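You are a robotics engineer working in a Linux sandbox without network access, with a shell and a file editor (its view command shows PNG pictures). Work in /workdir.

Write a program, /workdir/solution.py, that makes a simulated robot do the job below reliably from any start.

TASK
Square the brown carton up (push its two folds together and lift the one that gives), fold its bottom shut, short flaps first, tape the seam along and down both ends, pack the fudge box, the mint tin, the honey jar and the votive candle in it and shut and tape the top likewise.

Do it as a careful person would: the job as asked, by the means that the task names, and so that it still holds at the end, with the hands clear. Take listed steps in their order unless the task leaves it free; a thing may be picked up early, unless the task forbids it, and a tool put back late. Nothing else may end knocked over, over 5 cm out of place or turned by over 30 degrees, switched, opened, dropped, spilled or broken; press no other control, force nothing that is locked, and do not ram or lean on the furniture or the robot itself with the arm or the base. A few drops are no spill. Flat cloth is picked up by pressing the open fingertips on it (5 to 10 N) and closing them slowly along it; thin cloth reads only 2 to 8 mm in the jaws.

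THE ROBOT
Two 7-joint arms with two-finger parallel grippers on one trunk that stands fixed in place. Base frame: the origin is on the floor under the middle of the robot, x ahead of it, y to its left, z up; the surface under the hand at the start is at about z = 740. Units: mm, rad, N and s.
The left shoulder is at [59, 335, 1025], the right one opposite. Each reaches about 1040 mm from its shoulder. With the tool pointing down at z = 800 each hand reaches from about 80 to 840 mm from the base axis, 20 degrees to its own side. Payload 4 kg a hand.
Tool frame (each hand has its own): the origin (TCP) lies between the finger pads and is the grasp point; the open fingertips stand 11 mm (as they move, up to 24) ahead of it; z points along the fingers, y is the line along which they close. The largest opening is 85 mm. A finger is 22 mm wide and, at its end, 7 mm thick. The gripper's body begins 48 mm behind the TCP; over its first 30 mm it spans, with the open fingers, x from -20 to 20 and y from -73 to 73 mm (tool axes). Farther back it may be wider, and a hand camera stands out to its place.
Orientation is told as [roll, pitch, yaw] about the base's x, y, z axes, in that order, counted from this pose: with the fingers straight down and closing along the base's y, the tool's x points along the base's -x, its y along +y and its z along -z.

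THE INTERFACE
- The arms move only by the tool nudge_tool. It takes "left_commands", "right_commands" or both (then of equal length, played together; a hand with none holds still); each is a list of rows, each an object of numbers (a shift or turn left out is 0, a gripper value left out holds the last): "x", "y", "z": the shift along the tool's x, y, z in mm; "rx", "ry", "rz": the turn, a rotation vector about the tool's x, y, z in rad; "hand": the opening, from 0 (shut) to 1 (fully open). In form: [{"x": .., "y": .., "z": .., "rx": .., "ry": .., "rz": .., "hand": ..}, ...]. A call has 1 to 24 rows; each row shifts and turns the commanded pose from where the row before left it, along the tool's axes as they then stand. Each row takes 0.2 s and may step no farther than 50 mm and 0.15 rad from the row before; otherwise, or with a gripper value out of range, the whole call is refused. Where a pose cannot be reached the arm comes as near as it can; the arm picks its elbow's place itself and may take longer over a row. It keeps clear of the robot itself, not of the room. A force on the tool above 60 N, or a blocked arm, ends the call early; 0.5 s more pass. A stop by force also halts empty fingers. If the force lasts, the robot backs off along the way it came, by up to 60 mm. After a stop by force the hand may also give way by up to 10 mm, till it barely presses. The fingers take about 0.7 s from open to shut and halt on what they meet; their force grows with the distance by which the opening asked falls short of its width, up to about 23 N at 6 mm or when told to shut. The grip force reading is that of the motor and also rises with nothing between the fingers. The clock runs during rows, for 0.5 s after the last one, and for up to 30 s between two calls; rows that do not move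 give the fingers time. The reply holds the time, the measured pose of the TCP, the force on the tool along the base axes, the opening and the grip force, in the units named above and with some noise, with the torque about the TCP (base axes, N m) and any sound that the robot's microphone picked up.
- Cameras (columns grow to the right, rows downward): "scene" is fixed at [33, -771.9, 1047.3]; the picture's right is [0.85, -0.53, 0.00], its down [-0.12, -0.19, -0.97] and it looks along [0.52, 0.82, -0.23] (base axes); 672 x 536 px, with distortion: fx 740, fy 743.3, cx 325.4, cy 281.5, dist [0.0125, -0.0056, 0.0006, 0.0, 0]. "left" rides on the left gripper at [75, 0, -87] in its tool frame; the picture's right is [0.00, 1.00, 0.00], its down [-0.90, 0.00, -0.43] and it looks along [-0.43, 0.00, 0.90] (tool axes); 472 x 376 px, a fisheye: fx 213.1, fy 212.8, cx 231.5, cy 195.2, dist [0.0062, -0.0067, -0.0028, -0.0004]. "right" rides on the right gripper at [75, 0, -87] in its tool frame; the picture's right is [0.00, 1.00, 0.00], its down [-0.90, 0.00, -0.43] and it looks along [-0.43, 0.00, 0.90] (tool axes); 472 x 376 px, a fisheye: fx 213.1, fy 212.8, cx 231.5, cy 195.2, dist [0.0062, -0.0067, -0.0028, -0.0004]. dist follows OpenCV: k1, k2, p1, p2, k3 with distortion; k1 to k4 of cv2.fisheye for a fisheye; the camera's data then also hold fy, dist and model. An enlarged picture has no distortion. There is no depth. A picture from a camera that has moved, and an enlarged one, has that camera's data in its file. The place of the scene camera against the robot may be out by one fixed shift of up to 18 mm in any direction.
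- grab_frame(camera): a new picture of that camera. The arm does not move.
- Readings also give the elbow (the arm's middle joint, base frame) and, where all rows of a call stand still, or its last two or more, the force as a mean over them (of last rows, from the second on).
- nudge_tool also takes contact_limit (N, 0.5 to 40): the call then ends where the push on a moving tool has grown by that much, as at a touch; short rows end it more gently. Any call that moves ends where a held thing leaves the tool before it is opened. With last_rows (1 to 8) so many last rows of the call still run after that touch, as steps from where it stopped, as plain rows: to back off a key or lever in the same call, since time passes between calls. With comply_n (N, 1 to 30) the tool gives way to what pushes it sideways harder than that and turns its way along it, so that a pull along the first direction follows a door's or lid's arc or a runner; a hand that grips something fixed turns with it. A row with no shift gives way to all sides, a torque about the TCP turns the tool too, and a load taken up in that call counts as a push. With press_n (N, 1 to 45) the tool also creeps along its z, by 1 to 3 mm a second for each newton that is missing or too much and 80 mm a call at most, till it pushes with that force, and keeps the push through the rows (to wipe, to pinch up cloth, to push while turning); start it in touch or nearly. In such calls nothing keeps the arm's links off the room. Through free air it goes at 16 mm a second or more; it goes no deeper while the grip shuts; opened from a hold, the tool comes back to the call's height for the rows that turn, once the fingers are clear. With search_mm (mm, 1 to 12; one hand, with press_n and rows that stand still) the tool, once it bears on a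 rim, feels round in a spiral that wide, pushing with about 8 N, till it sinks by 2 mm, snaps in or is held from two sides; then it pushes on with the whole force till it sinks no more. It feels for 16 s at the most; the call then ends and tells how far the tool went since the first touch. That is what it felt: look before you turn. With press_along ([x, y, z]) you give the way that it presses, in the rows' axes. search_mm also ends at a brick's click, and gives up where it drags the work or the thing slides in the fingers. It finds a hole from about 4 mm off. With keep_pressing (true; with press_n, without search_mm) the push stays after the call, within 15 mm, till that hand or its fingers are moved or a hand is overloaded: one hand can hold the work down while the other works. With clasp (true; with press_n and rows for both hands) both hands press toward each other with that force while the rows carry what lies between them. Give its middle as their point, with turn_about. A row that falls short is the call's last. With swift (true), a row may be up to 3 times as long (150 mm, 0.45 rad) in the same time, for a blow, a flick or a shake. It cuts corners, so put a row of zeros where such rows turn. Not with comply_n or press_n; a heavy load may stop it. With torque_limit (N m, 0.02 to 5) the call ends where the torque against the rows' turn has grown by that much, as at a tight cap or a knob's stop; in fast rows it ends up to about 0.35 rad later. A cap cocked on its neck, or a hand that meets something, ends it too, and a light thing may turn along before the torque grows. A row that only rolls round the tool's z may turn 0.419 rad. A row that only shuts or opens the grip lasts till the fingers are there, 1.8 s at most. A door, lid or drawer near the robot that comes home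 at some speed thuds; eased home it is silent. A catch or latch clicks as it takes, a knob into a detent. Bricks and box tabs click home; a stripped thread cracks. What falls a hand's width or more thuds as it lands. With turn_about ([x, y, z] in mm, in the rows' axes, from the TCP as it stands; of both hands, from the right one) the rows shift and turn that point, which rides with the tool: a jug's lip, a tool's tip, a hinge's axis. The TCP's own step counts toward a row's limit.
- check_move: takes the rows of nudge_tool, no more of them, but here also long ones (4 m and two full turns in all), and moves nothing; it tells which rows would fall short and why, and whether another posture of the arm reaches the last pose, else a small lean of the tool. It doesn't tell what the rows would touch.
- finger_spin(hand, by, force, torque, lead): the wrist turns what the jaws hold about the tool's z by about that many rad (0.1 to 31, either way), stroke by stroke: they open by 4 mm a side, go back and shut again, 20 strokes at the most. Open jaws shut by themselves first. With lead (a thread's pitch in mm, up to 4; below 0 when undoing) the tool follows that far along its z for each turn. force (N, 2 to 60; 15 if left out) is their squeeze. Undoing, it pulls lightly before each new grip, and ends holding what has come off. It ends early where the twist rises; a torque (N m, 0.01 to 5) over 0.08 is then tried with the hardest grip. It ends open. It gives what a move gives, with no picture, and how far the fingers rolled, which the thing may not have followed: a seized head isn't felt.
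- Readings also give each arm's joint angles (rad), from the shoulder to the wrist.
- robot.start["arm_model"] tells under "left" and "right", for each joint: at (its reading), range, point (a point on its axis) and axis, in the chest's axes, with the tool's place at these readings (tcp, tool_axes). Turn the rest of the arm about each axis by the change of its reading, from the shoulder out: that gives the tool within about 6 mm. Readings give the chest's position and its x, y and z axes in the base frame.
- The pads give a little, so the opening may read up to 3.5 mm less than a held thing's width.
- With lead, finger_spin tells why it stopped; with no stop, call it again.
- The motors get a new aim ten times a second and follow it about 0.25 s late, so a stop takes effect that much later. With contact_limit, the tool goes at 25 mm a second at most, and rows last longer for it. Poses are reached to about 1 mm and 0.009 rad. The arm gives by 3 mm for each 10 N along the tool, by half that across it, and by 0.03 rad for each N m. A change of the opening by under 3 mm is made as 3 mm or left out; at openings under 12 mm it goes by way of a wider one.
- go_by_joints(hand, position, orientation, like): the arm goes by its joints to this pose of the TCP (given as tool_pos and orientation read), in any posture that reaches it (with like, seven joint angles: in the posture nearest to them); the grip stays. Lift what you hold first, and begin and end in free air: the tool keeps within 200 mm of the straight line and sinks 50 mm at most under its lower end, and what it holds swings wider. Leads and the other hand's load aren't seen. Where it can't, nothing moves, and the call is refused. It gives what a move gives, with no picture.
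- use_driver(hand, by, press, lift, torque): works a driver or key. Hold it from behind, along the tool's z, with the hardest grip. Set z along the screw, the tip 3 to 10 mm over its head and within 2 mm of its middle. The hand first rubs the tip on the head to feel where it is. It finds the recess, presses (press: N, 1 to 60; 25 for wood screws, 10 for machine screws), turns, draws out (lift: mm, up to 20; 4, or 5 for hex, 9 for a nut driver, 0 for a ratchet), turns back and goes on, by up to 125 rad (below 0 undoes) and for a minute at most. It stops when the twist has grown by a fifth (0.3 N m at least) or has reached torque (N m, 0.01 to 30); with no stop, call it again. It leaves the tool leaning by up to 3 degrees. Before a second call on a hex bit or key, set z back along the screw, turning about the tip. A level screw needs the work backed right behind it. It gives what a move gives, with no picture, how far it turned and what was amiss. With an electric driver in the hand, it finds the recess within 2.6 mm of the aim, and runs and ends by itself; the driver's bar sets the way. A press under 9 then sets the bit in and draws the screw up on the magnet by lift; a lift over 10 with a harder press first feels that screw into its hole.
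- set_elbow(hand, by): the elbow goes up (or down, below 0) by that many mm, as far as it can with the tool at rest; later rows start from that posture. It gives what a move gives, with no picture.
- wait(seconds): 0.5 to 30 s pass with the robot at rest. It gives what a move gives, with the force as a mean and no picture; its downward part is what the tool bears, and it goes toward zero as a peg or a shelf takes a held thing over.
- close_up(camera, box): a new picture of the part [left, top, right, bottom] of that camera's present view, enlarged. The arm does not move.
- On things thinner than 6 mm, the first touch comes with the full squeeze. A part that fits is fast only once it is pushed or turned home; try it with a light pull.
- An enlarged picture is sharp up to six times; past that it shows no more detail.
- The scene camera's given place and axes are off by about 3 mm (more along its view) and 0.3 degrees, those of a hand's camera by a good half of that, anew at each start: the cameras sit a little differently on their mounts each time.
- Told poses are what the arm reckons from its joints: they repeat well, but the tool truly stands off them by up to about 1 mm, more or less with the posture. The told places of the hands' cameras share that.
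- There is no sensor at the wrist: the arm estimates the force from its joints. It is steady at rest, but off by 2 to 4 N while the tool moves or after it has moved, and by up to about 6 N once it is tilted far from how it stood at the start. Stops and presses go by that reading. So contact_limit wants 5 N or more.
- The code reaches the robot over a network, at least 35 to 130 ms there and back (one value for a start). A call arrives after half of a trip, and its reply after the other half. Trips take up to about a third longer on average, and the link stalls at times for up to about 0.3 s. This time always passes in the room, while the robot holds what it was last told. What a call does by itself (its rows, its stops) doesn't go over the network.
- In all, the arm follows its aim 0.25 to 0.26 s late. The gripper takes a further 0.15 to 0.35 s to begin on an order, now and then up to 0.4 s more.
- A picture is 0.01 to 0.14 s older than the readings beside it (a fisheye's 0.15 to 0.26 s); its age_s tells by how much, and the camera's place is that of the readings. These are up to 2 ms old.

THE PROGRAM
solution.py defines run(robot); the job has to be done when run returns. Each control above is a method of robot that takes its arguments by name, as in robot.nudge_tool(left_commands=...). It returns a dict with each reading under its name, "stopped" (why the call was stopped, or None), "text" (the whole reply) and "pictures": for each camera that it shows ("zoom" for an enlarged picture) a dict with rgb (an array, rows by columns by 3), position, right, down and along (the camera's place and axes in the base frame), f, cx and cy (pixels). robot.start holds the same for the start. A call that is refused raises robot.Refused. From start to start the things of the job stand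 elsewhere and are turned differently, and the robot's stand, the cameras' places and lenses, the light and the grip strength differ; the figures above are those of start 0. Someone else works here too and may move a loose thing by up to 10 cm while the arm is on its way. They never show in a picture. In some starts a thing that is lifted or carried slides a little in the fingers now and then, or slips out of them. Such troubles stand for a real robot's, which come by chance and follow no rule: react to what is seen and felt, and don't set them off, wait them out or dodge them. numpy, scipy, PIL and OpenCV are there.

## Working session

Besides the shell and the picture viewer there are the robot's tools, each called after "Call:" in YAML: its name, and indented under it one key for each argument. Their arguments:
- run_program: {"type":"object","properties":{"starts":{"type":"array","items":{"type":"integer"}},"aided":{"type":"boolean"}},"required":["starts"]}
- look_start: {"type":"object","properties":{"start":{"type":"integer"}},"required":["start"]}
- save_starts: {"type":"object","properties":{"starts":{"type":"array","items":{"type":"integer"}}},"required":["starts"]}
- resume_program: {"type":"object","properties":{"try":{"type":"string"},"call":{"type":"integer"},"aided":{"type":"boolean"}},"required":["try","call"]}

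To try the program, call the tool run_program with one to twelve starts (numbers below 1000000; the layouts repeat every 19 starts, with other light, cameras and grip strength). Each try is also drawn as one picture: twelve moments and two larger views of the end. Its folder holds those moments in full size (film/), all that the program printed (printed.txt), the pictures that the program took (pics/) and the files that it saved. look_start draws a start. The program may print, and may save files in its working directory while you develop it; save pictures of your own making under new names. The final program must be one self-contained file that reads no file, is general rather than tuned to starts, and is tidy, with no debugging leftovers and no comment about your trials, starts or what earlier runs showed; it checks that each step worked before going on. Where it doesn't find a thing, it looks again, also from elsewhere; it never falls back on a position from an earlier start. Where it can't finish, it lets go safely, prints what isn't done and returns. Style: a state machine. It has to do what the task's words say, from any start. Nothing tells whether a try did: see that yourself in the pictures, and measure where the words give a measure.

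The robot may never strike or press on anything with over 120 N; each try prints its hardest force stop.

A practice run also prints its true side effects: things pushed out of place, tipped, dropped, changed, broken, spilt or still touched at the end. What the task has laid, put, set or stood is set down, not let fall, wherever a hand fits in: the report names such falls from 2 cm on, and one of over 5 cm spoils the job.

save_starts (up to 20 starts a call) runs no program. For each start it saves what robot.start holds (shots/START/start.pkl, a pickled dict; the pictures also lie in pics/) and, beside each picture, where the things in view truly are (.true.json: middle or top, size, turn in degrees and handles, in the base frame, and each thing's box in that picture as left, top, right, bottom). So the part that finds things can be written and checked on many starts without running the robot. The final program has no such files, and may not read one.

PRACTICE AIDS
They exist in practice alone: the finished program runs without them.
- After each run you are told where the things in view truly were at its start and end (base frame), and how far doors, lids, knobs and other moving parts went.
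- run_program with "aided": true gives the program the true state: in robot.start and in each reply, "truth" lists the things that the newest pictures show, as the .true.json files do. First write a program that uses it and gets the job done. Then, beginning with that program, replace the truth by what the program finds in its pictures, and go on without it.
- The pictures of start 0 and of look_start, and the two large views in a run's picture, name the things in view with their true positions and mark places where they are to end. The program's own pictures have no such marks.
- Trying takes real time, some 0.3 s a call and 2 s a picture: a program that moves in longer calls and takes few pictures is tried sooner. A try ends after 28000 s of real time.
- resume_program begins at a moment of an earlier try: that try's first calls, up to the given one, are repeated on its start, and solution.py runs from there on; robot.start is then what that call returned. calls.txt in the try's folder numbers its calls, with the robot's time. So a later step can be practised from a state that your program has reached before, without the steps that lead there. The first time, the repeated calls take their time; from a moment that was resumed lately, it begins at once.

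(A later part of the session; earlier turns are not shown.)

```bash
cd /workdir; wc src/*.py; cat src/a_base.py src/c_motion.py
```

```text
  329  1794 12560 src/a_base.py
  299  1963 15790 src/b_vision.py
  235  1221 11049 src/c_motion.py
  832  4609 42611 src/d_job.py
 1695  9587 82010 total
"""Square up a flat carton, tape its bottom, pack four goods into it and tape its top.

Lengths are in mm, angles in degrees and forces in N. A waypoint is (position, orientation)
or (position, orientation, opening). The job is the state machine in class Job.
"""
import math
import re
from collections import Counter, namedtuple
from contextlib import suppress
from functools import partial
from itertools import product, zip_longest

import cv2
import numpy as np
from scipy.spatial import ConvexHull
from scipy.spatial.transform import Rotation

X, Y, Z = np.eye(3)
HANDS = ("left", "right")
SIDE = {"left": 1, "right": -1}
TABLE = 740.0
FULL_OPENING = 85.0
TOOL_AT_REST = np.diag([-1.0, 1.0, -1.0])
CAMERA_OUT, CAMERA_BACK = 75.0, 87.0
UPPER_ARM, FOREARM, WRIST_BACK = 420.0, 315.0, 309.0
FULL_BEND = 108.0
USUAL_POSTURE = [0.0, 0.3, 0.0, 1.5, 0.0, 1.3, 0.0]
EASY_REACH, FULL_REACH = (300.0, 660.0), (280.0, 705.0)

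BOARD = 3.5
FLAP = 75.0
HALF_LENGTH, HALF_WIDTH, HALF_TUBE = 113.5, 78.5, 125.5
FLAT_HALF_LENGTH, FLAT_THICKNESS = 185.0, 10.0
TOP = {"bottom": TABLE + 180.0, "top": TABLE + 106.0}

# Where the gun's handle is held, and how steeply the gun then hangs.
Hold = namedtuple("Hold", "point droop")
MIDDLE_HOLD, END_HOLD = Hold(np.array([-70.0, -17.0, 0.0]), 42.0), Hold(np.array([-130.0, -17.0, 0.0]), 62.0)
GUN_ROLL = np.array([35.0, 7.5, 0.0])
GUN_ROLLER = np.array([141.0, -50.0, 0.0])
GUN_HANG = (-59.0, 17.5, 60.5, 45.4)

# How the gun can rest: its turn about its length, its nose's rise and its middle's height.
GUN_RESTS = {"flat": (0, 0, 29.0), "flipped": (180, 4, 27.0),
             "on its roller": (90, 7, 46.0), "on its roll": (-90, 21, 48.0)}

# Up to the height that is shiny, a good mirrors the table. The slot is (across, along) in the
# carton. To keep clear of the walls the hand tilts across the carton and leans along it.
Good = namedtuple("Good", "name length width height shiny slot tilt lean")
GOODS = (
    Good("fudge box", 92.0, 50.0, 30.0, 0.0, (-27.0, 14.0), -17.0, 11.0),
    Good("mint tin", None, 52.0, 25.0, 15.0, (-14.0, -68.0), -10.0, 15.0),
    Good("honey jar", None, 44.0, 42.0, 0.0, (30.0, 26.0), 19.0, 7.0),
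    Good("votive candle", None, 44.0, 39.0, 0.0, (30.0, -32.0), 19.0, 7.0),
)

# How the carton is opened: its angle, how far it is rolled on the table, the squeeze, where its
# lowest fold lies, how far the backing finger reaches past its fold, and both fingers' leans.
Bend = namedtuple("Bend", "opened rolled squeeze hinge overlap back_lean lift_lean")
LIFTING = ((8, 8, 14, -35, 0, 0, 4), (12, 12, 10, -35, 0, 0, 4), (20, 20, 6, -37, 0, 0, 4))
OPENING = ((25, 12, 6, -45, 0, 0, 4), (30, 0, 5, -55, 0, 0, 4), (45, 0, 4, -65, 2, 8, 4),
           (60, 0, 4, -75, 6, 16, 6), (75, 0, 4, -75, 12, 20, 14), (90, 2, 4, -75, 20, 22, 28),
           (105, 15, 4, -75, 20, 20, 32), (120, 30, 4, -75, 20, 18, 32), (130, 40, 4, -75, 20, 15, 32),
           (135, 45, 7, -75, 20, 15, 32))
EASING = ((120, 30, 3, -75, 20, 18, 32), (105, 15, 2, -75, 20, 20, 32), (90, 3, 0, -75, 20, 22, 30),
          (75, 3, -3, -75, 20, 22, 25))

# A colour is a stretch in (log R/G, log G/B) relative to the table's, a radius about it,
# and a range of log brightness.
COLOURS = {
    "table": ((0.0, 0.0), (0.02, 0.02), 0.10, (-1.6, 1.0)),
    "card": ((0.36, 0.12), (0.54, 0.55), 0.14, (-2.0, 1.0)),
    "tape": ((0.54, 0.58), (0.64, 0.90), 0.20, (-1.6, 1.0)),
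    "handle": ((-0.28, 0.15), (-0.42, 0.24), 0.16, (-1.6, 0.3)),
    "rubber": ((0.15, -0.20), (0.20, -0.05), 0.25, (-4.0, -0.8)),
    "paper": ((0.16, -0.16), (0.22, -0.07), 0.12, (-0.4, 1.0)),
    "fudge box": ((0.45, -0.10), (1.30, -0.18), 0.18, (-2.0, 0.5)),
    "mint tin": ((-0.25, 0.27), (-1.20, 0.58), 0.22, (-1.4, 0.6)),
    "honey jar": ((0.36, 0.65), (0.44, 1.00), 0.20, (-1.4, 0.6)),
    "votive candle": ((0.17, -0.14), (0.23, -0.03), 0.12, (-0.1, 1.0)),
}


class Setback(Exception):
    """A step did not work."""


class OutOfReach(Setback):
    """An arm fell short of its waypoint."""


# ---------------------------------------------------------------- geometry

def vec(*values):
    return np.array(values, float)


def norm(v):
    return float(np.linalg.norm(v))


def unit(v):
    return np.asarray(v, float) / np.linalg.norm(v, axis=-1, keepdims=True)


def sin(degrees):
    return math.sin(math.radians(degrees))


def cos(degrees):
    return math.cos(math.radians(degrees))


def wrap(degrees, period=360.0):
    return (degrees + period / 2) % period - period / 2


def heading(degrees):
    return vec(cos(degrees), sin(degrees), 0)


def bearing(v):
    return math.degrees(math.atan2(v[1], v[0]))


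def turn(axis, degrees):
    return cv2.Rodrigues(unit(axis) * math.radians(degrees))[0]


def frame(z, x):
    """The tool's axes with the fingers along z and the camera towards x."""
    z = unit(z)
    x = unit(x - z * (x @ z))
    return np.column_stack([x, np.cross(z, x), z])


def finger_length(opening):
    """How far the fingertips stand ahead of the TCP."""
    return math.sqrt(56.8 ** 2 - (37.06 - (FULL_OPENING - opening) / 2) ** 2) - 32.04


def tip_at(point, axes, opening=0.0):
    """The waypoint that has the fingertips at the point."""
    return point - axes[:, 2] * finger_length(opening), axes, opening


def raised(waypoint, height):
    return (waypoint[0] + Z * height, *waypoint[1:])


def lack(value, wanted):
    return np.maximum(0.0, wanted - value)


class Place:
    """A spot on the table, with the axes n (at the yaw) and t (to the left of n)."""

    def __init__(self, x, y, yaw=0.0):
        self.x, self.y, self.yaw = float(x), float(y), float(yaw)
        self.n, self.t = heading(yaw), heading(yaw + 90)
        self.foot = vec(x, y, 0)

    @property
    def values(self):
        return self.x, self.y, self.yaw

    def at(self, n, t, z):
        return self.foot + self.n * n + self.t * t + Z * z

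    def world(self, points):
        return self.foot + np.asarray(points, float) @ np.array([self.n, self.t, Z])

    def local(self, points):
        return (points - self.foot) @ np.column_stack([self.n, self.t, Z])

    def towards(self, other, share):
        return Place(*(a + (b - a) * share for a, b in zip(self.values, other.values)))

    def close_to(self, other, distance, angle):
        return norm(self.foot - other.foot) <= distance and abs(wrap(self.yaw - other.yaw, 180)) <= angle


# ---------------------------------------------------------------- shapes
# A shape is a function of (x, y, yaw, ...) that gives convex parts as (points, colour).

def slab(ns, ts, zs):
    return np.array([(n, t, z) for n in ns for t in ts for z in zs], float)


def block(half_n, half_t, z0, z1):
    return slab((-half_n, half_n), (-half_t, half_t), (z0, z1))


def drum(centre, radius, z0, z1):
    return np.array([centre + heading(a) * radius + Z * z
                     for a in range(0, 360, 10) for z in (z0, z1)])


def flat_shape(x, y, yaw):
    return [(Place(x, y, yaw).world(block(half_n, half_t, TABLE, TABLE + FLAT_THICKNESS)), "card")
            for half_n, half_t in ((HALF_TUBE, FLAT_HALF_LENGTH - 3), (HALF_TUBE - FLAP, FLAT_HALF_LENGTH))]


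def tube_shape(x, y, yaw, height, skew):
    """The squared carton on its side; the place is that of its upper face."""
    points = block(HALF_TUBE, HALF_LENGTH, TABLE, TABLE + height)
    points[:, 1] += (TABLE + height - points[:, 2]) * sin(skew)
    return [(Place(x, y, yaw).world(points), "card")]


def open_shape(end):
    """The standing carton with all four upper flaps up."""
    rim = TOP[end] + FLAP - BOARD

    def shape(x, y, yaw, skew=0.0):
        points = np.vstack([block(HALF_WIDTH, HALF_LENGTH, TABLE, TOP[end] - 2 * BOARD),
                            block(HALF_WIDTH, HALF_LENGTH - 6, rim, rim),
                            block(HALF_WIDTH - 6, HALF_LENGTH, rim - BOARD, rim - BOARD)])
        points[:, 1] += points[:, 0] * sin(skew)
        return [(Place(x, y, yaw).world(points), "card")]
    return shape


def roof_shape(end):
    """The standing carton with its short flaps down and its long flaps at two angles."""
    hinge = TOP[end] - BOARD

    def shape(x, y, yaw, far=90.0, near=90.0):
        parts = [block(HALF_WIDTH, HALF_LENGTH, TABLE, hinge - 1)]
        for side, angle in ((1, far), (-1, near)):
            parts.append(np.array([
                (side * (HALF_WIDTH - BOARD - r * sin(angle) + d * cos(angle)), t,
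                 hinge + r * cos(angle) + d * sin(angle))
                for r in (0, FLAP) for d in (0, BOARD) for t in (3.5 - HALF_LENGTH, HALF_LENGTH - 3.5)]))
        return [(Place(x, y, yaw).world(part), "card") for part in parts]
    return shape


# A form of the carton: its shape, that shape's further values, and its outline from above.
Form = namedtuple("Form", "name shape extra half_sizes level")
FLAT = Form("flat", flat_shape, (), (HALF_TUBE, FLAT_HALF_LENGTH), TABLE + FLAT_THICKNESS)
TUBE = Form("squared up", tube_shape, (2 * HALF_WIDTH, 0.0), (HALF_TUBE, HALF_LENGTH), TABLE + 2 * HALF_WIDTH)


def open_form(end):
    return Form("open", open_shape(end), (0.0,), (HALF_WIDTH, HALF_LENGTH), TOP[end] + FLAP - BOARD)


def roof_form(end, angle):
    return Form("folded", roof_shape(end), (angle, angle), (HALF_WIDTH, HALF_LENGTH), TOP[end])


def good_shape(good):
    if good.length:
        points = block(good.length / 2, good.width / 2, TABLE, TABLE + good.height)
    else:
        points = drum(0 * X, good.width / 2, TABLE + good.shiny, TABLE + good.height)
    return lambda x, y, yaw=0.0: [(Place(x, y, yaw).world(points), "not table")]


GUN_PARTS = ((drum(GUN_ROLL, 54, -24, 24), "tape"),
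             (slab((-153, -22), (-27, -7), (-16, 16)), "handle"),
             (drum(GUN_ROLLER, 12, -27, 27), "rubber"))
HELD_GUN_PARTS = ((np.vstack([GUN_PARTS[0][0], drum(GUN_ROLLER, 12, -24, 24)]), "tape"), GUN_PARTS[1])
GUN_PLATE = np.array([(n, t, z) for n, t in ((-40, 21), (66, 21), (148, -47), (140, -57), (-40, -35))
                      for z in (-29, -25)], float)


def rested(points, rest):
    """Points of the gun in the frame of the place where it rests in that way."""
    roll, rise, height = GUN_RESTS[rest]
    return points @ (turn(Y, -rise) @ turn(X, roll)).T + Z * (TABLE + height)


def gun_shape(rest):
    """The resting gun. Its plate is a mirror, of no colour, and only hides other parts."""
    parts = GUN_PARTS if rest == "flat" else (*GUN_PARTS, (GUN_PLATE, None))
    return lambda x, y, yaw: [(Place(x, y, yaw).world(rested(points, rest)), colour) for points, colour in parts]


def handle_shape(x, y, yaw):
    """The gun lying flat, with only its handle to go by: the side of its roll mirrors the table."""
    return [(points, colour if colour == "handle" else None) for points, colour in gun_shape("flat")(x, y, yaw)]


def gun_axes(droop):
    """The hanging gun's axes in the tool's frame."""
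    return np.column_stack([vec(-cos(droop), 0, sin(droop)), Y, vec(-sin(droop), 0, -cos(droop))])


def held_gun_shape(position, axes):
    """The gun in a hand, as a function of its middle in the tool's frame and its droop."""
    def shape(x, y, z, droop):
        return [(position + (points @ gun_axes(droop).T + vec(x, y, z)) @ axes.T, colour)
                for points, colour in HELD_GUN_PARTS]
    return shape


def leaflet_shape(x, y, yaw):
    points = np.vstack([slab((0, 192), (-210, 210), (TABLE,)), slab((136,), (-210, 210), (TABLE + 266,))])
    return [(Place(x, y, yaw).world(points), "paper")]


def hand_balls(opening):
    """Balls (x, y, z, radius) in the tool's frame that hold the hand and its wrist."""
    half, end = opening / 2, finger_length(opening)
    balls = [(0, 0, -90, 45), (0, 0, -140, 45), (0, 0, -200, 48), (0, 0, -260, 50), (0, 0, -309, 55),
             (78, 0, -90, 22), (-42, 0, -110, 22)]
    for s in (1, -1):
        balls += [(0, s * (half + 3), end - 11, 11), (0, s * (half + 6), end - 30, 13),
                  (0, s * (half * 0.6 + 22), -40, 18), (0, s * (41 + half * 0.3), -72, 20),
                  (60, s * 25, -165, 25)]
    return np.array(balls, float)


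class Obstacles:
    """Convex parts to keep a hand clear of."""

    def __init__(self, parts):
        self.faces = [ConvexHull(points).equations for points, _ in parts]

    def distance(self, points):
        return np.min([(points @ f[:, :3].T + f[:, 3]).max(axis=1) for f in self.faces], axis=0)

    def room(self, position, axes, opening=0.0):
        balls = hand_balls(opening)
        return float((self.distance(position + balls[:, :3] @ axes.T) - balls[:, 3]).min())


# ---------------------------------------------------------------- motion

class Arm:
    """What one arm can reach."""

    def __init__(self, start, hand):
        model, chest = start["arm_model"][hand], np.array(start["chest axes"], float)
        self.shoulder = model["point"][1] @ chest + start["chest position"]
        self.roll_sense = np.sign(np.dot(model["axis"][6], model["tool_axes"][2]))
        self.middle_roll = 12.0 * SIDE[hand]

    def roll(self, position, orientation):
        """How far the wrist is rolled in a pose with the fingers down and the elbow up."""
        roll = bearing(self.wrist(position, orientation)) - bearing(orientation[:, 0])
        return self.middle_roll + wrap(roll - self.middle_roll)

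    def wrist(self, position, orientation, *_):
        """Where the wrist is in that pose, from the shoulder."""
        return position - orientation[:, 2] * WRIST_BACK - self.shoulder

    def bend(self, position, orientation, *_):
        """How far the wrist is bent in that pose, with the elbow up."""
        wrist = self.wrist(position, orientation)
        up, _, outward = frame(wrist, Z).T
        along = min(1.0, (wrist @ wrist + FOREARM ** 2 - UPPER_ARM ** 2) / (2 * FOREARM * norm(wrist)))
        forearm = outward * along - up * math.sqrt(max(0.0, 1 - along ** 2))
        return math.degrees(math.acos(np.clip(forearm @ orientation[:, 2], -1, 1)))

    def strain(self, waypoints):
        """By how much the wrist comes too near to the shoulder or too far from it, or bends too far."""
        distances = [norm(self.wrist(*waypoint)) for waypoint in waypoints]
        return (lack(min(distances), FULL_REACH[0]) + lack(FULL_REACH[1], max(distances))
                + 3 * lack(FULL_BEND, max(self.bend(*waypoint) for waypoint in waypoints)))

    def eased(self, waypoint):
        """The waypoint, shifted level as far as it takes to be within easy reach."""
        wrist = self.wrist(*waypoint)
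        level = np.clip(norm(wrist[:2]), *np.sqrt(lack(wrist[2] ** 2, np.square(EASY_REACH))))
        return (waypoint[0] + (level / norm(wrist[:2]) - 1) * wrist * (1, 1, 0), *waypoint[1:])


class Leg:
    """The way between two waypoints: a straight line, a swing of the fingers and a twist about them."""

    def __init__(self, start, end):
        self.start, self.end = start, end
        axis = np.cross(start[1][:, 2], end[1][:, 2])
        self.axis = axis if norm(axis) > 1e-9 else X
        self.swing = math.degrees(math.atan2(norm(axis), start[1][:, 2] @ end[1][:, 2]))
        self.twist = bearing((turn(self.axis, self.swing) @ start[1]).T @ end[1][:, 0])
        self.length = norm(end[0] - start[0])

    @property
    def angle(self):
        return math.hypot(self.swing, self.twist)

    def pose(self, share):
        return (self.start[0] + (self.end[0] - self.start[0]) * share,
                turn(self.axis, self.swing * share) @ self.start[1] @ turn(Z, self.twist * share), *self.end[2:])


class Hands:
    """Both arms, moved through waypoints in the base frame."""

    def __init__(self, robot):
        self.robot, self.reading = robot, robot.start
        self.arms = {hand: Arm(robot.start, hand) for hand in HANDS}
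        self.aim = {hand: self.pose(hand) for hand in HANDS}
        self.zero = {hand: np.zeros(3) for hand in HANDS}
        self.load = dict.fromkeys(HANDS)
        self.table = {}
        self.sounds = []

    def pose(self, hand):
        orientation = Rotation.from_euler("xyz", self.reading[hand + "_orientation"]).as_matrix()
        return np.array(self.reading[hand + "_tool_pos"], float), orientation @ TOOL_AT_REST

    def opening(self, hand):
        return float(np.clip(self.reading[hand + "_width"], 0, FULL_OPENING))

    def force(self, hand):
        """The force on the tool since the last true_up."""
        return np.array(self.reading[hand + "_ft_force"], float) - self.zero[hand]

    def true_up(self, *hands):
        """In free air: take the measured pose for the aim and the measured force for none."""
        for hand in hands or HANDS:
            position, orientation = self.pose(hand)
            askew = Rotation.from_matrix(orientation.T @ self.aim[hand][1]).magnitude() > 0.015
            self.aim[hand] = position, orientation if askew else self.aim[hand][1]
            self.zero[hand] = np.array(self.reading[hand + "_ft_force"], float)

    def wait(self, seconds):
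        self.take(self.robot.wait(seconds=seconds))

    def take(self, reading):
        self.reading = reading
        self.sounds += re.findall(r"heard: ([^\n]*)", reading["text"])

    def heard(self, sound):
        return any(sound in line for line in self.sounds)

    def view(self, hand, picture):
        if hand not in self.table:
            self.table[hand] = table_colour(picture["rgb"])
        return View(picture, self.table[hand], *self.pose(hand), self.opening(hand), bool(self.load[hand]))

    def look(self, *hands):
        self.wait(0.5)
        return [self.view(hand, self.robot.grab_frame(camera=hand)["pictures"][hand]) for hand in hands]

    def grip(self, hand, opening):
        self.go(**{hand: [(*self.aim[hand], opening)]})
        self.wait(0.5)

    def twisted(self, hand):
        """Whether the arm has turned over at its shoulder or its wrist."""
        return np.abs(self.reading[hand + "_joint angles"])[[2, 4]].max() > 1.7

    def go_by_joints(self, hand, position, orientation):
        """Bring the hand to a pose in free air, with the arm in its usual posture."""
        angles = Rotation.from_matrix(orientation @ TOOL_AT_REST).as_euler("xyz")
        self.take(self.robot.go_by_joints(hand=hand, position=position.tolist(), orientation=angles.tolist(),
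                                          like=USUAL_POSTURE))
        self.true_up(hand)

    def lift_elbow(self, hand):
        with suppress(self.robot.Refused):
            self.take(self.robot.set_elbow(hand=hand, by=150))

    def eased(self, hand, waypoint):
        return self.arms[hand].eased(waypoint)

    def strain(self, pairs):
        return sum(self.arms[hand].strain(way) for hand, way in zip(HANDS, zip(*pairs)))

    def shifted(self, hand, shift, *opening):
        return (self.aim[hand][0] + shift, self.aim[hand][1], *opening)

    def both(self, pairs, **options):
        """Go through pairs of (left, right) waypoints."""
        return self.go([pair[0] for pair in pairs], [pair[1] for pair in pairs], **options)

    def go(self, left=(), right=(), step=48.0, spin=8.3, touch=None):
        """Go through the waypoints, the hands reaching their k-th ones together.

        No row is longer than step or turns by more than spin. With touch, a push of that
        many N ends the move, and the result is False.
        """
        legs = {hand: self.legs(hand, way) for hand, way in zip(HANDS, (left, right)) if len(way)}
        poses = {hand: [] for hand in legs}
        for together in zip_longest(*legs.values()):
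            count = max(max(1, math.ceil(max(leg.length / step, leg.angle / spin) - 1e-6))
                        for leg in together if leg)
            for hand, leg in zip(legs, together):
                poses[hand] += [leg.pose((k + 1) / count) if leg else poses[hand][-1] for k in range(count)]
        return self.play(poses, touch)

    def legs(self, hand, way):
        """The legs between the waypoints: the long way round where the wrist's stop is between."""
        arm, legs = self.arms[hand], []
        roll = arm.roll_sense * math.degrees(self.reading[hand + "_joint angles"][6])
        for start, end in zip([self.aim[hand], *way], way):
            leg = Leg(start, end)
            roll += leg.twist
            if end[1][2, 2] < -0.8:
                wanted = arm.roll(*end[:2])
                turns = round((wanted - roll) / 360)
                if leg.angle > 40:
                    leg.twist, roll = leg.twist + 360 * turns, wanted
                else:
                    roll = wanted - 360 * turns
            legs.append(leg)
        return legs

    def rows(self, hand, poses):
        """The rows that lead from the hand's aim through the poses."""
        rows = []
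        for position, orientation, *opening in poses:
            here, axes = self.aim[hand]
            change = [*axes.T @ (position - here), *Rotation.from_matrix(axes.T @ orientation).as_rotvec()]
            rows.append(dict(zip(("x", "y", "z", "rx", "ry", "rz"), map(float, change))))
            if opening:
                rows[-1]["hand"] = min(1.0, opening[0] / FULL_OPENING)
            self.aim[hand] = position, orientation
        return rows

    def play(self, poses, touch):
        """Send the poses, 24 to a call; a row that falls a little short does not end the move."""
        for first in range(0, max(map(len, poses.values()), default=0), 24):
            commands = {hand + "_commands": self.rows(hand, way[first:first + 24]) for hand, way in poses.items()}
            self.take(self.robot.nudge_tool(**commands, **({"contact_limit": touch} if touch else {})))
            stop = self.reading["stopped"] or ""
            short = re.search(r".*out of reach.*short by (\S+) mm and (\S+) rad.*", self.reading["text"])
            if not (stop or short):
                continue
            aims = self.aim
            self.aim = {hand: self.pose(hand) if stop or hand in poses else aims[hand] for hand in HANDS}
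            if touch and "as much as was asked" in stop:
                return False
            if stop and "left the tool" not in stop:
                raise Setback(stop)
            if not stop and (float(short[1]) > 8 or float(short[2]) > 0.05):
                raise OutOfReach(short[0])
            self.wait(0.5)
            self.check_loads()
            played = first + int(re.search(r"row (\d+)", stop or short[0])[1]) - bool(stop)
            return self.go(**{hand: poses[hand][played:] if hand in poses else [aims[hand]] for hand in HANDS},
                           touch=touch)
        self.check_loads()
        return True

    def check_loads(self):
        for hand, load in self.load.items():
            if load and self.opening(hand) < 8:
                self.load[hand] = None
                raise Setback(f"the {load} slipped out of the {hand} hand")


def above(point, distance, yaw=0.0, opening=FULL_OPENING):
    """The waypoint that has a hand's camera that far over the point."""
    return (point + Z * (distance - CAMERA_BACK) - heading(yaw) * CAMERA_OUT,
            frame(-Z, heading(yaw)), opening)


def clasp(point, along, gap, camera, slant):
    """Both shut hands at the carton's end walls, their fingers slanted about the camera's side."""
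    outward, pair = np.cross(camera, along), []
    for side in (1, -1):
        axes = frame(-side * along * cos(slant) - outward * sin(slant), camera)
        upper_edge = 7 * (outward * cos(slant) - side * along * sin(slant))
        pair.append(tip_at(point + side * along * (HALF_LENGTH + gap) + 7 * outward - upper_edge, axes))
    return pair
```

```bash
cd /workdir; cat src/b_vision.py
```

```text
# ---------------------------------------------------------------- vision

def colour_ratios(rgb):
    logs = np.log(cv2.GaussianBlur(np.asarray(rgb, np.float32) + 2, (0, 0), 0.7))
    return np.dstack([logs[..., 0] - logs[..., 1], logs[..., 1] - logs[..., 2], logs[..., 1]])


def table_colour(rgb):
    """The ratios of the green table top, which fills much of the picture."""
    ratios = colour_ratios(rgb)
    green = (ratios[..., 0] < -0.05) & (ratios[..., 0] > -0.5) & (ratios[..., 2] > math.log(60))
    if green.mean() < 0.03:
        raise Setback("the table is not in view")
    return np.median(ratios[green], axis=0)


class View:
    """A picture of a hand's fisheye camera, without what the hand and its load hide."""

    def __init__(self, picture, reference, position, axes, opening, loaded=False):
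        self.picture = picture
        self.eye = np.array(picture["position"], float)
        self.axes = np.column_stack([picture["right"], picture["down"], picture["along"]])
        self.ratios = colour_ratios(picture["rgb"]) - reference
        self.layers = {"rgb": np.asarray(picture["rgb"], np.float32),
                       "yellow": self.ratios[..., 1].astype(np.float32)}
        rows, columns = np.indices(self.ratios.shape[:2])
        seen = (np.hypot(columns - picture["cx"], rows - picture["cy"]) < 1.07 * picture["f"])
        seen = seen.astype(np.uint8)
        half, end = opening / 2, finger_length(opening)
        for s in (1, -1):
            for points in (slab((-13, 13), (s * (half - 2), s * (half + 11)), (end + 2, end - 40)),
                           np.vstack([slab((-16, 18), (s * (half - 2), s * (half + 26)), (end - 36,)),
                                      slab((-22, 22), (0, s * 80), (-70,))])):
                self.hide(seen, position + points @ axes.T)
        self.hide(seen, position + slab((-22, 22), (-45, 45), (-45, -80)) @ axes.T)
        if loaded:
            self.hide(seen, position + slab((-50, 50), (-half - 3, half + 3), (-15, 35)) @ axes.T)
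        self.layers["seen"] = seen.astype(np.float32)

    def hide(self, seen, points):
        cv2.fillConvexPoly(seen, cv2.convexHull(np.round(self.project(points)).astype(np.int32)), 0)

    def project(self, points):
        p, (k1, k2, k3, k4) = self.picture, self.picture["dist"][:4]
        local = (points - self.eye) @ self.axes
        radius = np.hypot(local[..., 0], local[..., 1]) + 1e-9
        angle = np.minimum(np.arctan2(radius, local[..., 2]), 1.5)
        a2 = angle * angle
        scale = angle * (1 + a2 * (k1 + a2 * (k2 + a2 * (k3 + a2 * k4)))) / radius
        return np.stack([p["cx"] + p["f"] * local[..., 0] * scale,
                         p["cy"] + p["fy"] * local[..., 1] * scale], axis=-1)

    def pixel_size(self, points):
        return np.linalg.norm(points - self.eye, axis=1) / self.picture["f"]

    def layer(self, colour):
        """How much each pixel is of that colour, from 0 to 1."""
        if colour.startswith("not "):
            return 1 - self.layer(colour[4:])
        if colour not in self.layers:
            start, end, radius, (darkest, brightest) = COLOURS[colour]
            offset, stretch = self.ratios[..., :2] - start, np.subtract(end, start)
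            share = np.clip(offset @ stretch / (stretch @ stretch), 0, 1)
            distance = np.linalg.norm(offset - share[..., None] * stretch, axis=-1)
            light = np.minimum(self.ratios[..., 2] - darkest, brightest - self.ratios[..., 2])
            like = np.minimum(0.5 + 1.5 * (1 - distance / radius), 0.5 + 2.5 * light)
            self.layers[colour] = np.clip(like, 0, 1).astype(np.float32)
        return self.layers[colour]

    def sample(self, colour, points):
        """The layer at a two-dimensional array of points."""
        pixels = self.project(points).astype(np.float32)
        return cv2.remap(self.layer(colour), pixels[..., 0], pixels[..., 1], cv2.INTER_LINEAR)

    def share(self, colour, points):
        """How much of what is seen of the points has that colour."""
        seen = self.sample("seen", points[None])
        return float((self.sample(colour, points[None]) * seen).sum() / max(seen.sum(), 0.5 * len(points)))


def level_grid(centre, half_x, half_y, z, step):
    xs, ys = (np.arange(-(half // step), half // step + 1) * step for half in (half_x, half_y))
    return vec(centre[0], centre[1], z) + xs[:, None, None] * X + ys[None, :, None] * Y


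def outline_bands(half_n, half_t, inner, gap, outer):
    """A pattern: bands inside and outside a rectangle, or a circle where half_t is None."""
    def bands(n, t):
        depth = np.hypot(n, t) - half_n if half_t is None else np.maximum(abs(n) - half_n, abs(t) - half_t)
        return (depth < 0) & (depth > -inner), (depth > gap) & (depth < gap + outer)
    return bands, math.hypot(half_n, half_t or 0) + 1.5 * (gap + outer)


def search(views, pattern, colours, z, near, reach, yaws=(0,), step=3.0):
    """Where at height z the pattern's two areas best show the two colours: score, place, view."""
    bands, size = pattern
    grid = level_grid(near, reach + size, reach + size, z, step)
    allowed = np.abs(grid[..., :2] - near[:2]).max(axis=-1) <= reach
    window = level_grid((0, 0), size, size, 0, step)
    seen = [view.sample("seen", grid) for view in views]
    maps = [[view.sample(colour, grid) * mask for colour in colours] for view, mask in zip(views, seen)]
    best = (0.0, None, None)
    for yaw in yaws:
        kernels = [(band / band.sum()).astype(np.float32)
                   for band in bands(window @ heading(yaw), window @ heading(yaw + 90))]
        for view, mask, layers in zip(views, seen, maps):
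            score = allowed.astype(np.float32)
            for kernel, layer in zip(kernels, layers):
                score *= cv2.filter2D(layer, -1, kernel) / (0.15 + 0.85 * np.maximum(
                    cv2.filter2D(mask, -1, kernel), 0.5))
            cell = np.unravel_index(score.argmax(), score.shape)
            if score[cell] > best[0]:
                best = (float(score[cell]), Place(*grid[cell][:2], yaw), view)
    return best


def silhouette(view, parts, spacing=3.0):
    """For each part, its uncovered outline: corner pairs, shares between them and normals."""
    cones = []
    for points, _ in parts:
        rays = points - view.eye
        local = rays @ frame(rays.mean(axis=0), view.axes[:, 0])
        first = cv2.convexHull((1000 * local[:, :2] / local[:, 2:]).astype(np.float32),
                               returnPoints=False).ravel()
        second = np.roll(first, -1)
        normals = unit(np.cross(rays[first], rays[second]))
        cones.append((first, second, normals * -np.sign(normals @ rays.mean(axis=0))[:, None]))
    outlines = []
    for (points, _), (first, second, normals) in zip(parts, cones):
        lengths = np.linalg.norm(points[second] - points[first], axis=1)
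        ends = np.cumsum(lengths)
        along = np.arange(spacing / 2, ends[-1], spacing)
        edge = np.searchsorted(ends, along)
        share = (1 - (ends[edge] - along) / lengths[edge])[:, None]
        beyond = points[first[edge]] * (1 - share) + points[second[edge]] * share + 4 * normals[edge]
        bare = np.all([((beyond - view.eye) @ cone[2].T).max(axis=1) > 0 for cone in cones], axis=0)
        outlines.append((first[edge][bare], second[edge][bare], share[bare], normals[edge][bare]))
    return outlines


def edge_offsets(view, colour, points, normals, reach):
    """How far along each normal the colour ends, how clearly, and whether that is in view."""
    step = view.pixel_size(points).mean() / 2
    count, width = int(reach / step) + 3, 6
    offsets = np.arange(-count - width, count + width + 1) * step
    lines = points[:, None] + normals[:, None] * offsets[None, :, None]
    kernel = np.r_[np.ones(width), 0, -np.ones(width)][None].astype(np.float32) / width
    seen = cv2.erode(view.sample("seen", lines), np.ones((1, 2 * width + 1), np.uint8)) > 0.99
    drop = cv2.filter2D(view.sample(colour, lines), -1, kernel) * seen
    peak = (drop * (1 - 0.3 * np.abs(offsets) / offsets[-1]))[:, width:-width].argmax(axis=1) + width
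    rows, window = np.arange(len(peak)), np.arange(-4, width + 1)
    blend = view.sample("rgb", lines)[rows[:, None], peak[:, None] + window]
    blend = blend - blend[:, -1:]
    inside = (blend * blend[:, :1]).sum(axis=2) / ((blend[:, :1] ** 2).sum(axis=2) + 1e-6)
    edge = offsets[peak] + (window[0] - 0.5 + np.clip(inside, 0, 1).sum(axis=1)) * step
    return edge, drop[rows, peak], seen[:, count + width]


Fit = namedtuple("Fit", "values support doubt")
SWELL = 0.5
WIDE_REACHES = (25, 18, 12, 8, 5, 4, 3)


def fit(views, shape, values, spread, reaches=(14, 10, 6, 4, 3)):
    """Move a shape's outline onto the edges in the views; spread is how far the values may be off.

    Blur makes an outline swell or shrink all round, which is one more unknown. The support is
    the share of the visible outline that found its edge; the doubt tells for each value how
    loosely the edges fix it.
    """
    start = np.array(values, float)
    values, prior = start.copy(), np.diag(1 / np.array([*spread, SWELL]) ** 2)
    for reach in reaches:
        parts = shape(*values)
        nudged = [shape(*(values + 0.1 * row)) for row in np.eye(len(values))]
        slopes, errors, found = [np.empty((0, len(prior)))], [[]], [np.empty(0, bool)]
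        for view in views:
            for k, (first, second, share, normals) in enumerate(silhouette(view, parts)):
                if not (len(first) and parts[k][1]):
                    continue
                points, *moved = (p[k][0][first] * (1 - share) + p[k][0][second] * share
                                  for p in (parts, *nudged))
                error, height, seen = edge_offsets(view, parts[k][1], points, normals, reach)
                columns = [((m - points) * normals).sum(axis=1) / 0.1 for m in moved]
                slopes.append(np.column_stack([*columns, view.pixel_size(points)])[seen])
                errors.append(error[seen])
                found.append(height[seen] > 0.35)
        slopes, errors, found = np.vstack(slopes), np.hstack(errors), np.hstack(found)
        if found.sum() < 12:
            return Fit(values, 0.0, np.array(spread, float))
        change = np.zeros(len(prior))
        for scale in (reach, reach / 2, reach / 3):
            weight = found / (1 + ((errors - slopes @ change) / scale) ** 2) / 4
            information = slopes.T @ (slopes * weight[:, None]) + prior
            change = np.linalg.solve(information, slopes.T @ (weight * errors) + prior @ [*(start - values), 0])
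        values = values + change[:-1]
    support = float(np.mean(found & (np.abs(errors - slopes @ change) < 3)))
    return Fit(values, support, np.sqrt(np.diag(np.linalg.inv(information)))[:-1])


def settle(views, shape, place, extra=(), least=0.5):
    """The fit of a thing on the table from a rough place on, or None if it does not hold."""
    result = fit(views, shape, (*place.values, *extra), (30, 30, 15, *[20] * len(extra)))
    return result if result.support >= least and result.doubt[:2].max() < 2.5 else None


def find_carton(views, form, near, reach):
    """The fit of the carton in that form, at the place expected or within reach of it."""
    result = settle(views, form.shape, near, form.extra, least=0.7)
    if result:
        return result
    score, place, view = search(views, outline_bands(*form.half_sizes, 10, 2, 10), ("card", "not card"),
                                form.level, near.foot, reach, range(-88, 90, 4), 4.0)
    return settle([view], form.shape, place, form.extra) if score > 0.25 else None


def carton_place(result):
    return Place(*result.values[:2], wrap(result.values[2], 180))


def find_good(views, good, near, reach):
    half = good.width / 2
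    sizes, yaws = ((good.length / 2, half), range(-90, 90, 10)) if good.length else ((half, None), (0,))
    score, place, view = search(views, outline_bands(*sizes, 60, 5, 12), (good.name, "table"),
                                TABLE + good.height, near.foot, reach, yaws)
    result = score > 0.25 and settle([view], good_shape(good), place, least=0.4)
    return Place(*result.values) if result else None


def gun_likeness(view, place, rest):
    """How well the colours on top of the handle and of the roll agree with a gun that rests so."""
    roll = np.vstack([drum(GUN_ROLL, 45, -24, 24), drum(GUN_ROLL, 54, -12, 12)])
    roll = place.world(rested(roll[(roll[:, 1] > 24) | (roll[:, 2] > 0)], rest))
    roll = roll[roll[:, 2] > roll[:, 2].max() - 22]
    handle = place.world(rested(slab(range(-145, -50, 5), (-21, -13), (-4, 4)), rest))
    return view.share("handle", handle) * (1 - view.share("handle", roll)) * min(1, 5 * view.share("tape", roll))


def place_by_handle(views, near):
    """The exact place of the gun that lies flat near that place, or None."""
    result = fit(views, handle_shape, near.values, (30, 30, 15), WIDE_REACHES)
    return Place(*result.values) if result.support > 0.6 else None


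def find_gun(views, near, reach):
    """The gun's place and the way it rests, both None if its handle is not found."""
    score, handle, view = search(views, outline_bands(55, 9, 9, 12, 12), ("handle", "not handle"),
                                 TABLE + 38, near.foot, reach, range(-90, 90, 6), 4.0)
    best, found = 0.2, (None, None)
    if score < 0.4:
        return found
    for rest, yaw in product(GUN_RESTS, (handle.yaw, handle.yaw + 180)):
        middle = Place(handle.x, handle.y, yaw).world(-rested(vec(-92, -17, 0), rest))
        result = fit([view], gun_shape(rest), (*middle[:2], yaw), (30, 30, 15), WIDE_REACHES)
        place = Place(*result.values[:2], wrap(result.values[2]))
        score = result.support * gun_likeness(view, place, rest)
        if score > best:
            best, found = score, (place, rest)
    return (place_by_handle([view], found[0]) or found[0], "flat") if found[1] == "flat" else found


def find_leaflet(views, near, reach):
    """The middle of the leaflet's white lower edge."""
    def bands(n, t):
        return ((n > 0) & (n < 10) & (abs(t) < 205),
                (n > -16) & (n < -4) & (abs(t) < 205) | (n > 0) & (n < 25) & (abs(abs(t) - 245) < 20))
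    score, place, _ = search(views, (bands, 280), ("paper", "not paper"), TABLE, near.foot, reach,
                             range(-30, 31, 2), 4.0)
    return place if score > 0.3 else None


def slot_side(views, flat):
    """1 if the slot between the upper flaps is nearer to the left fold, else -1."""
    def darkness(side):
        points = flat.world(slab(np.r_[-115:-60:4, 60:115:4], side * np.arange(28, 44), (TABLE + FLAT_THICKNESS,)))
        return sum(view.share("not card", points) for view in views)
    return 1 if darkness(1) >= darkness(-1) else -1


def colour_inside(view, good, carton):
    """The greatest share of the good's colour in a patch of its size over the carton's floor."""
    grid = carton.world(slab(range(-60, 61, 2), range(-96, 97, 2), (TABLE + BOARD + good.height,)))
    grid = grid.reshape(61, -1, 3)
    return cv2.blur(view.sample(good.name, grid) * view.sample("seen", grid), (15, 15)).max()


def lies_inside(view, good, carton):
    return colour_inside(view, good, carton) > 0.25


def taped_share(view, carton, alongs, heights):
    """At how many of these places the seam's middle is yellower than the card to both sides."""
    def yellow(ns):
        points = carton.world(slab(ns, alongs, heights)).reshape(len(ns), -1, 3)
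        return view.sample("yellow", points).mean(axis=0)
    card = np.minimum(yellow((-50, -45, -40)), yellow((40, 45, 50)))
    return float(np.mean(np.minimum(yellow((-12, -8, -4)), yellow((4, 8, 12))) > card + 0.17))
```

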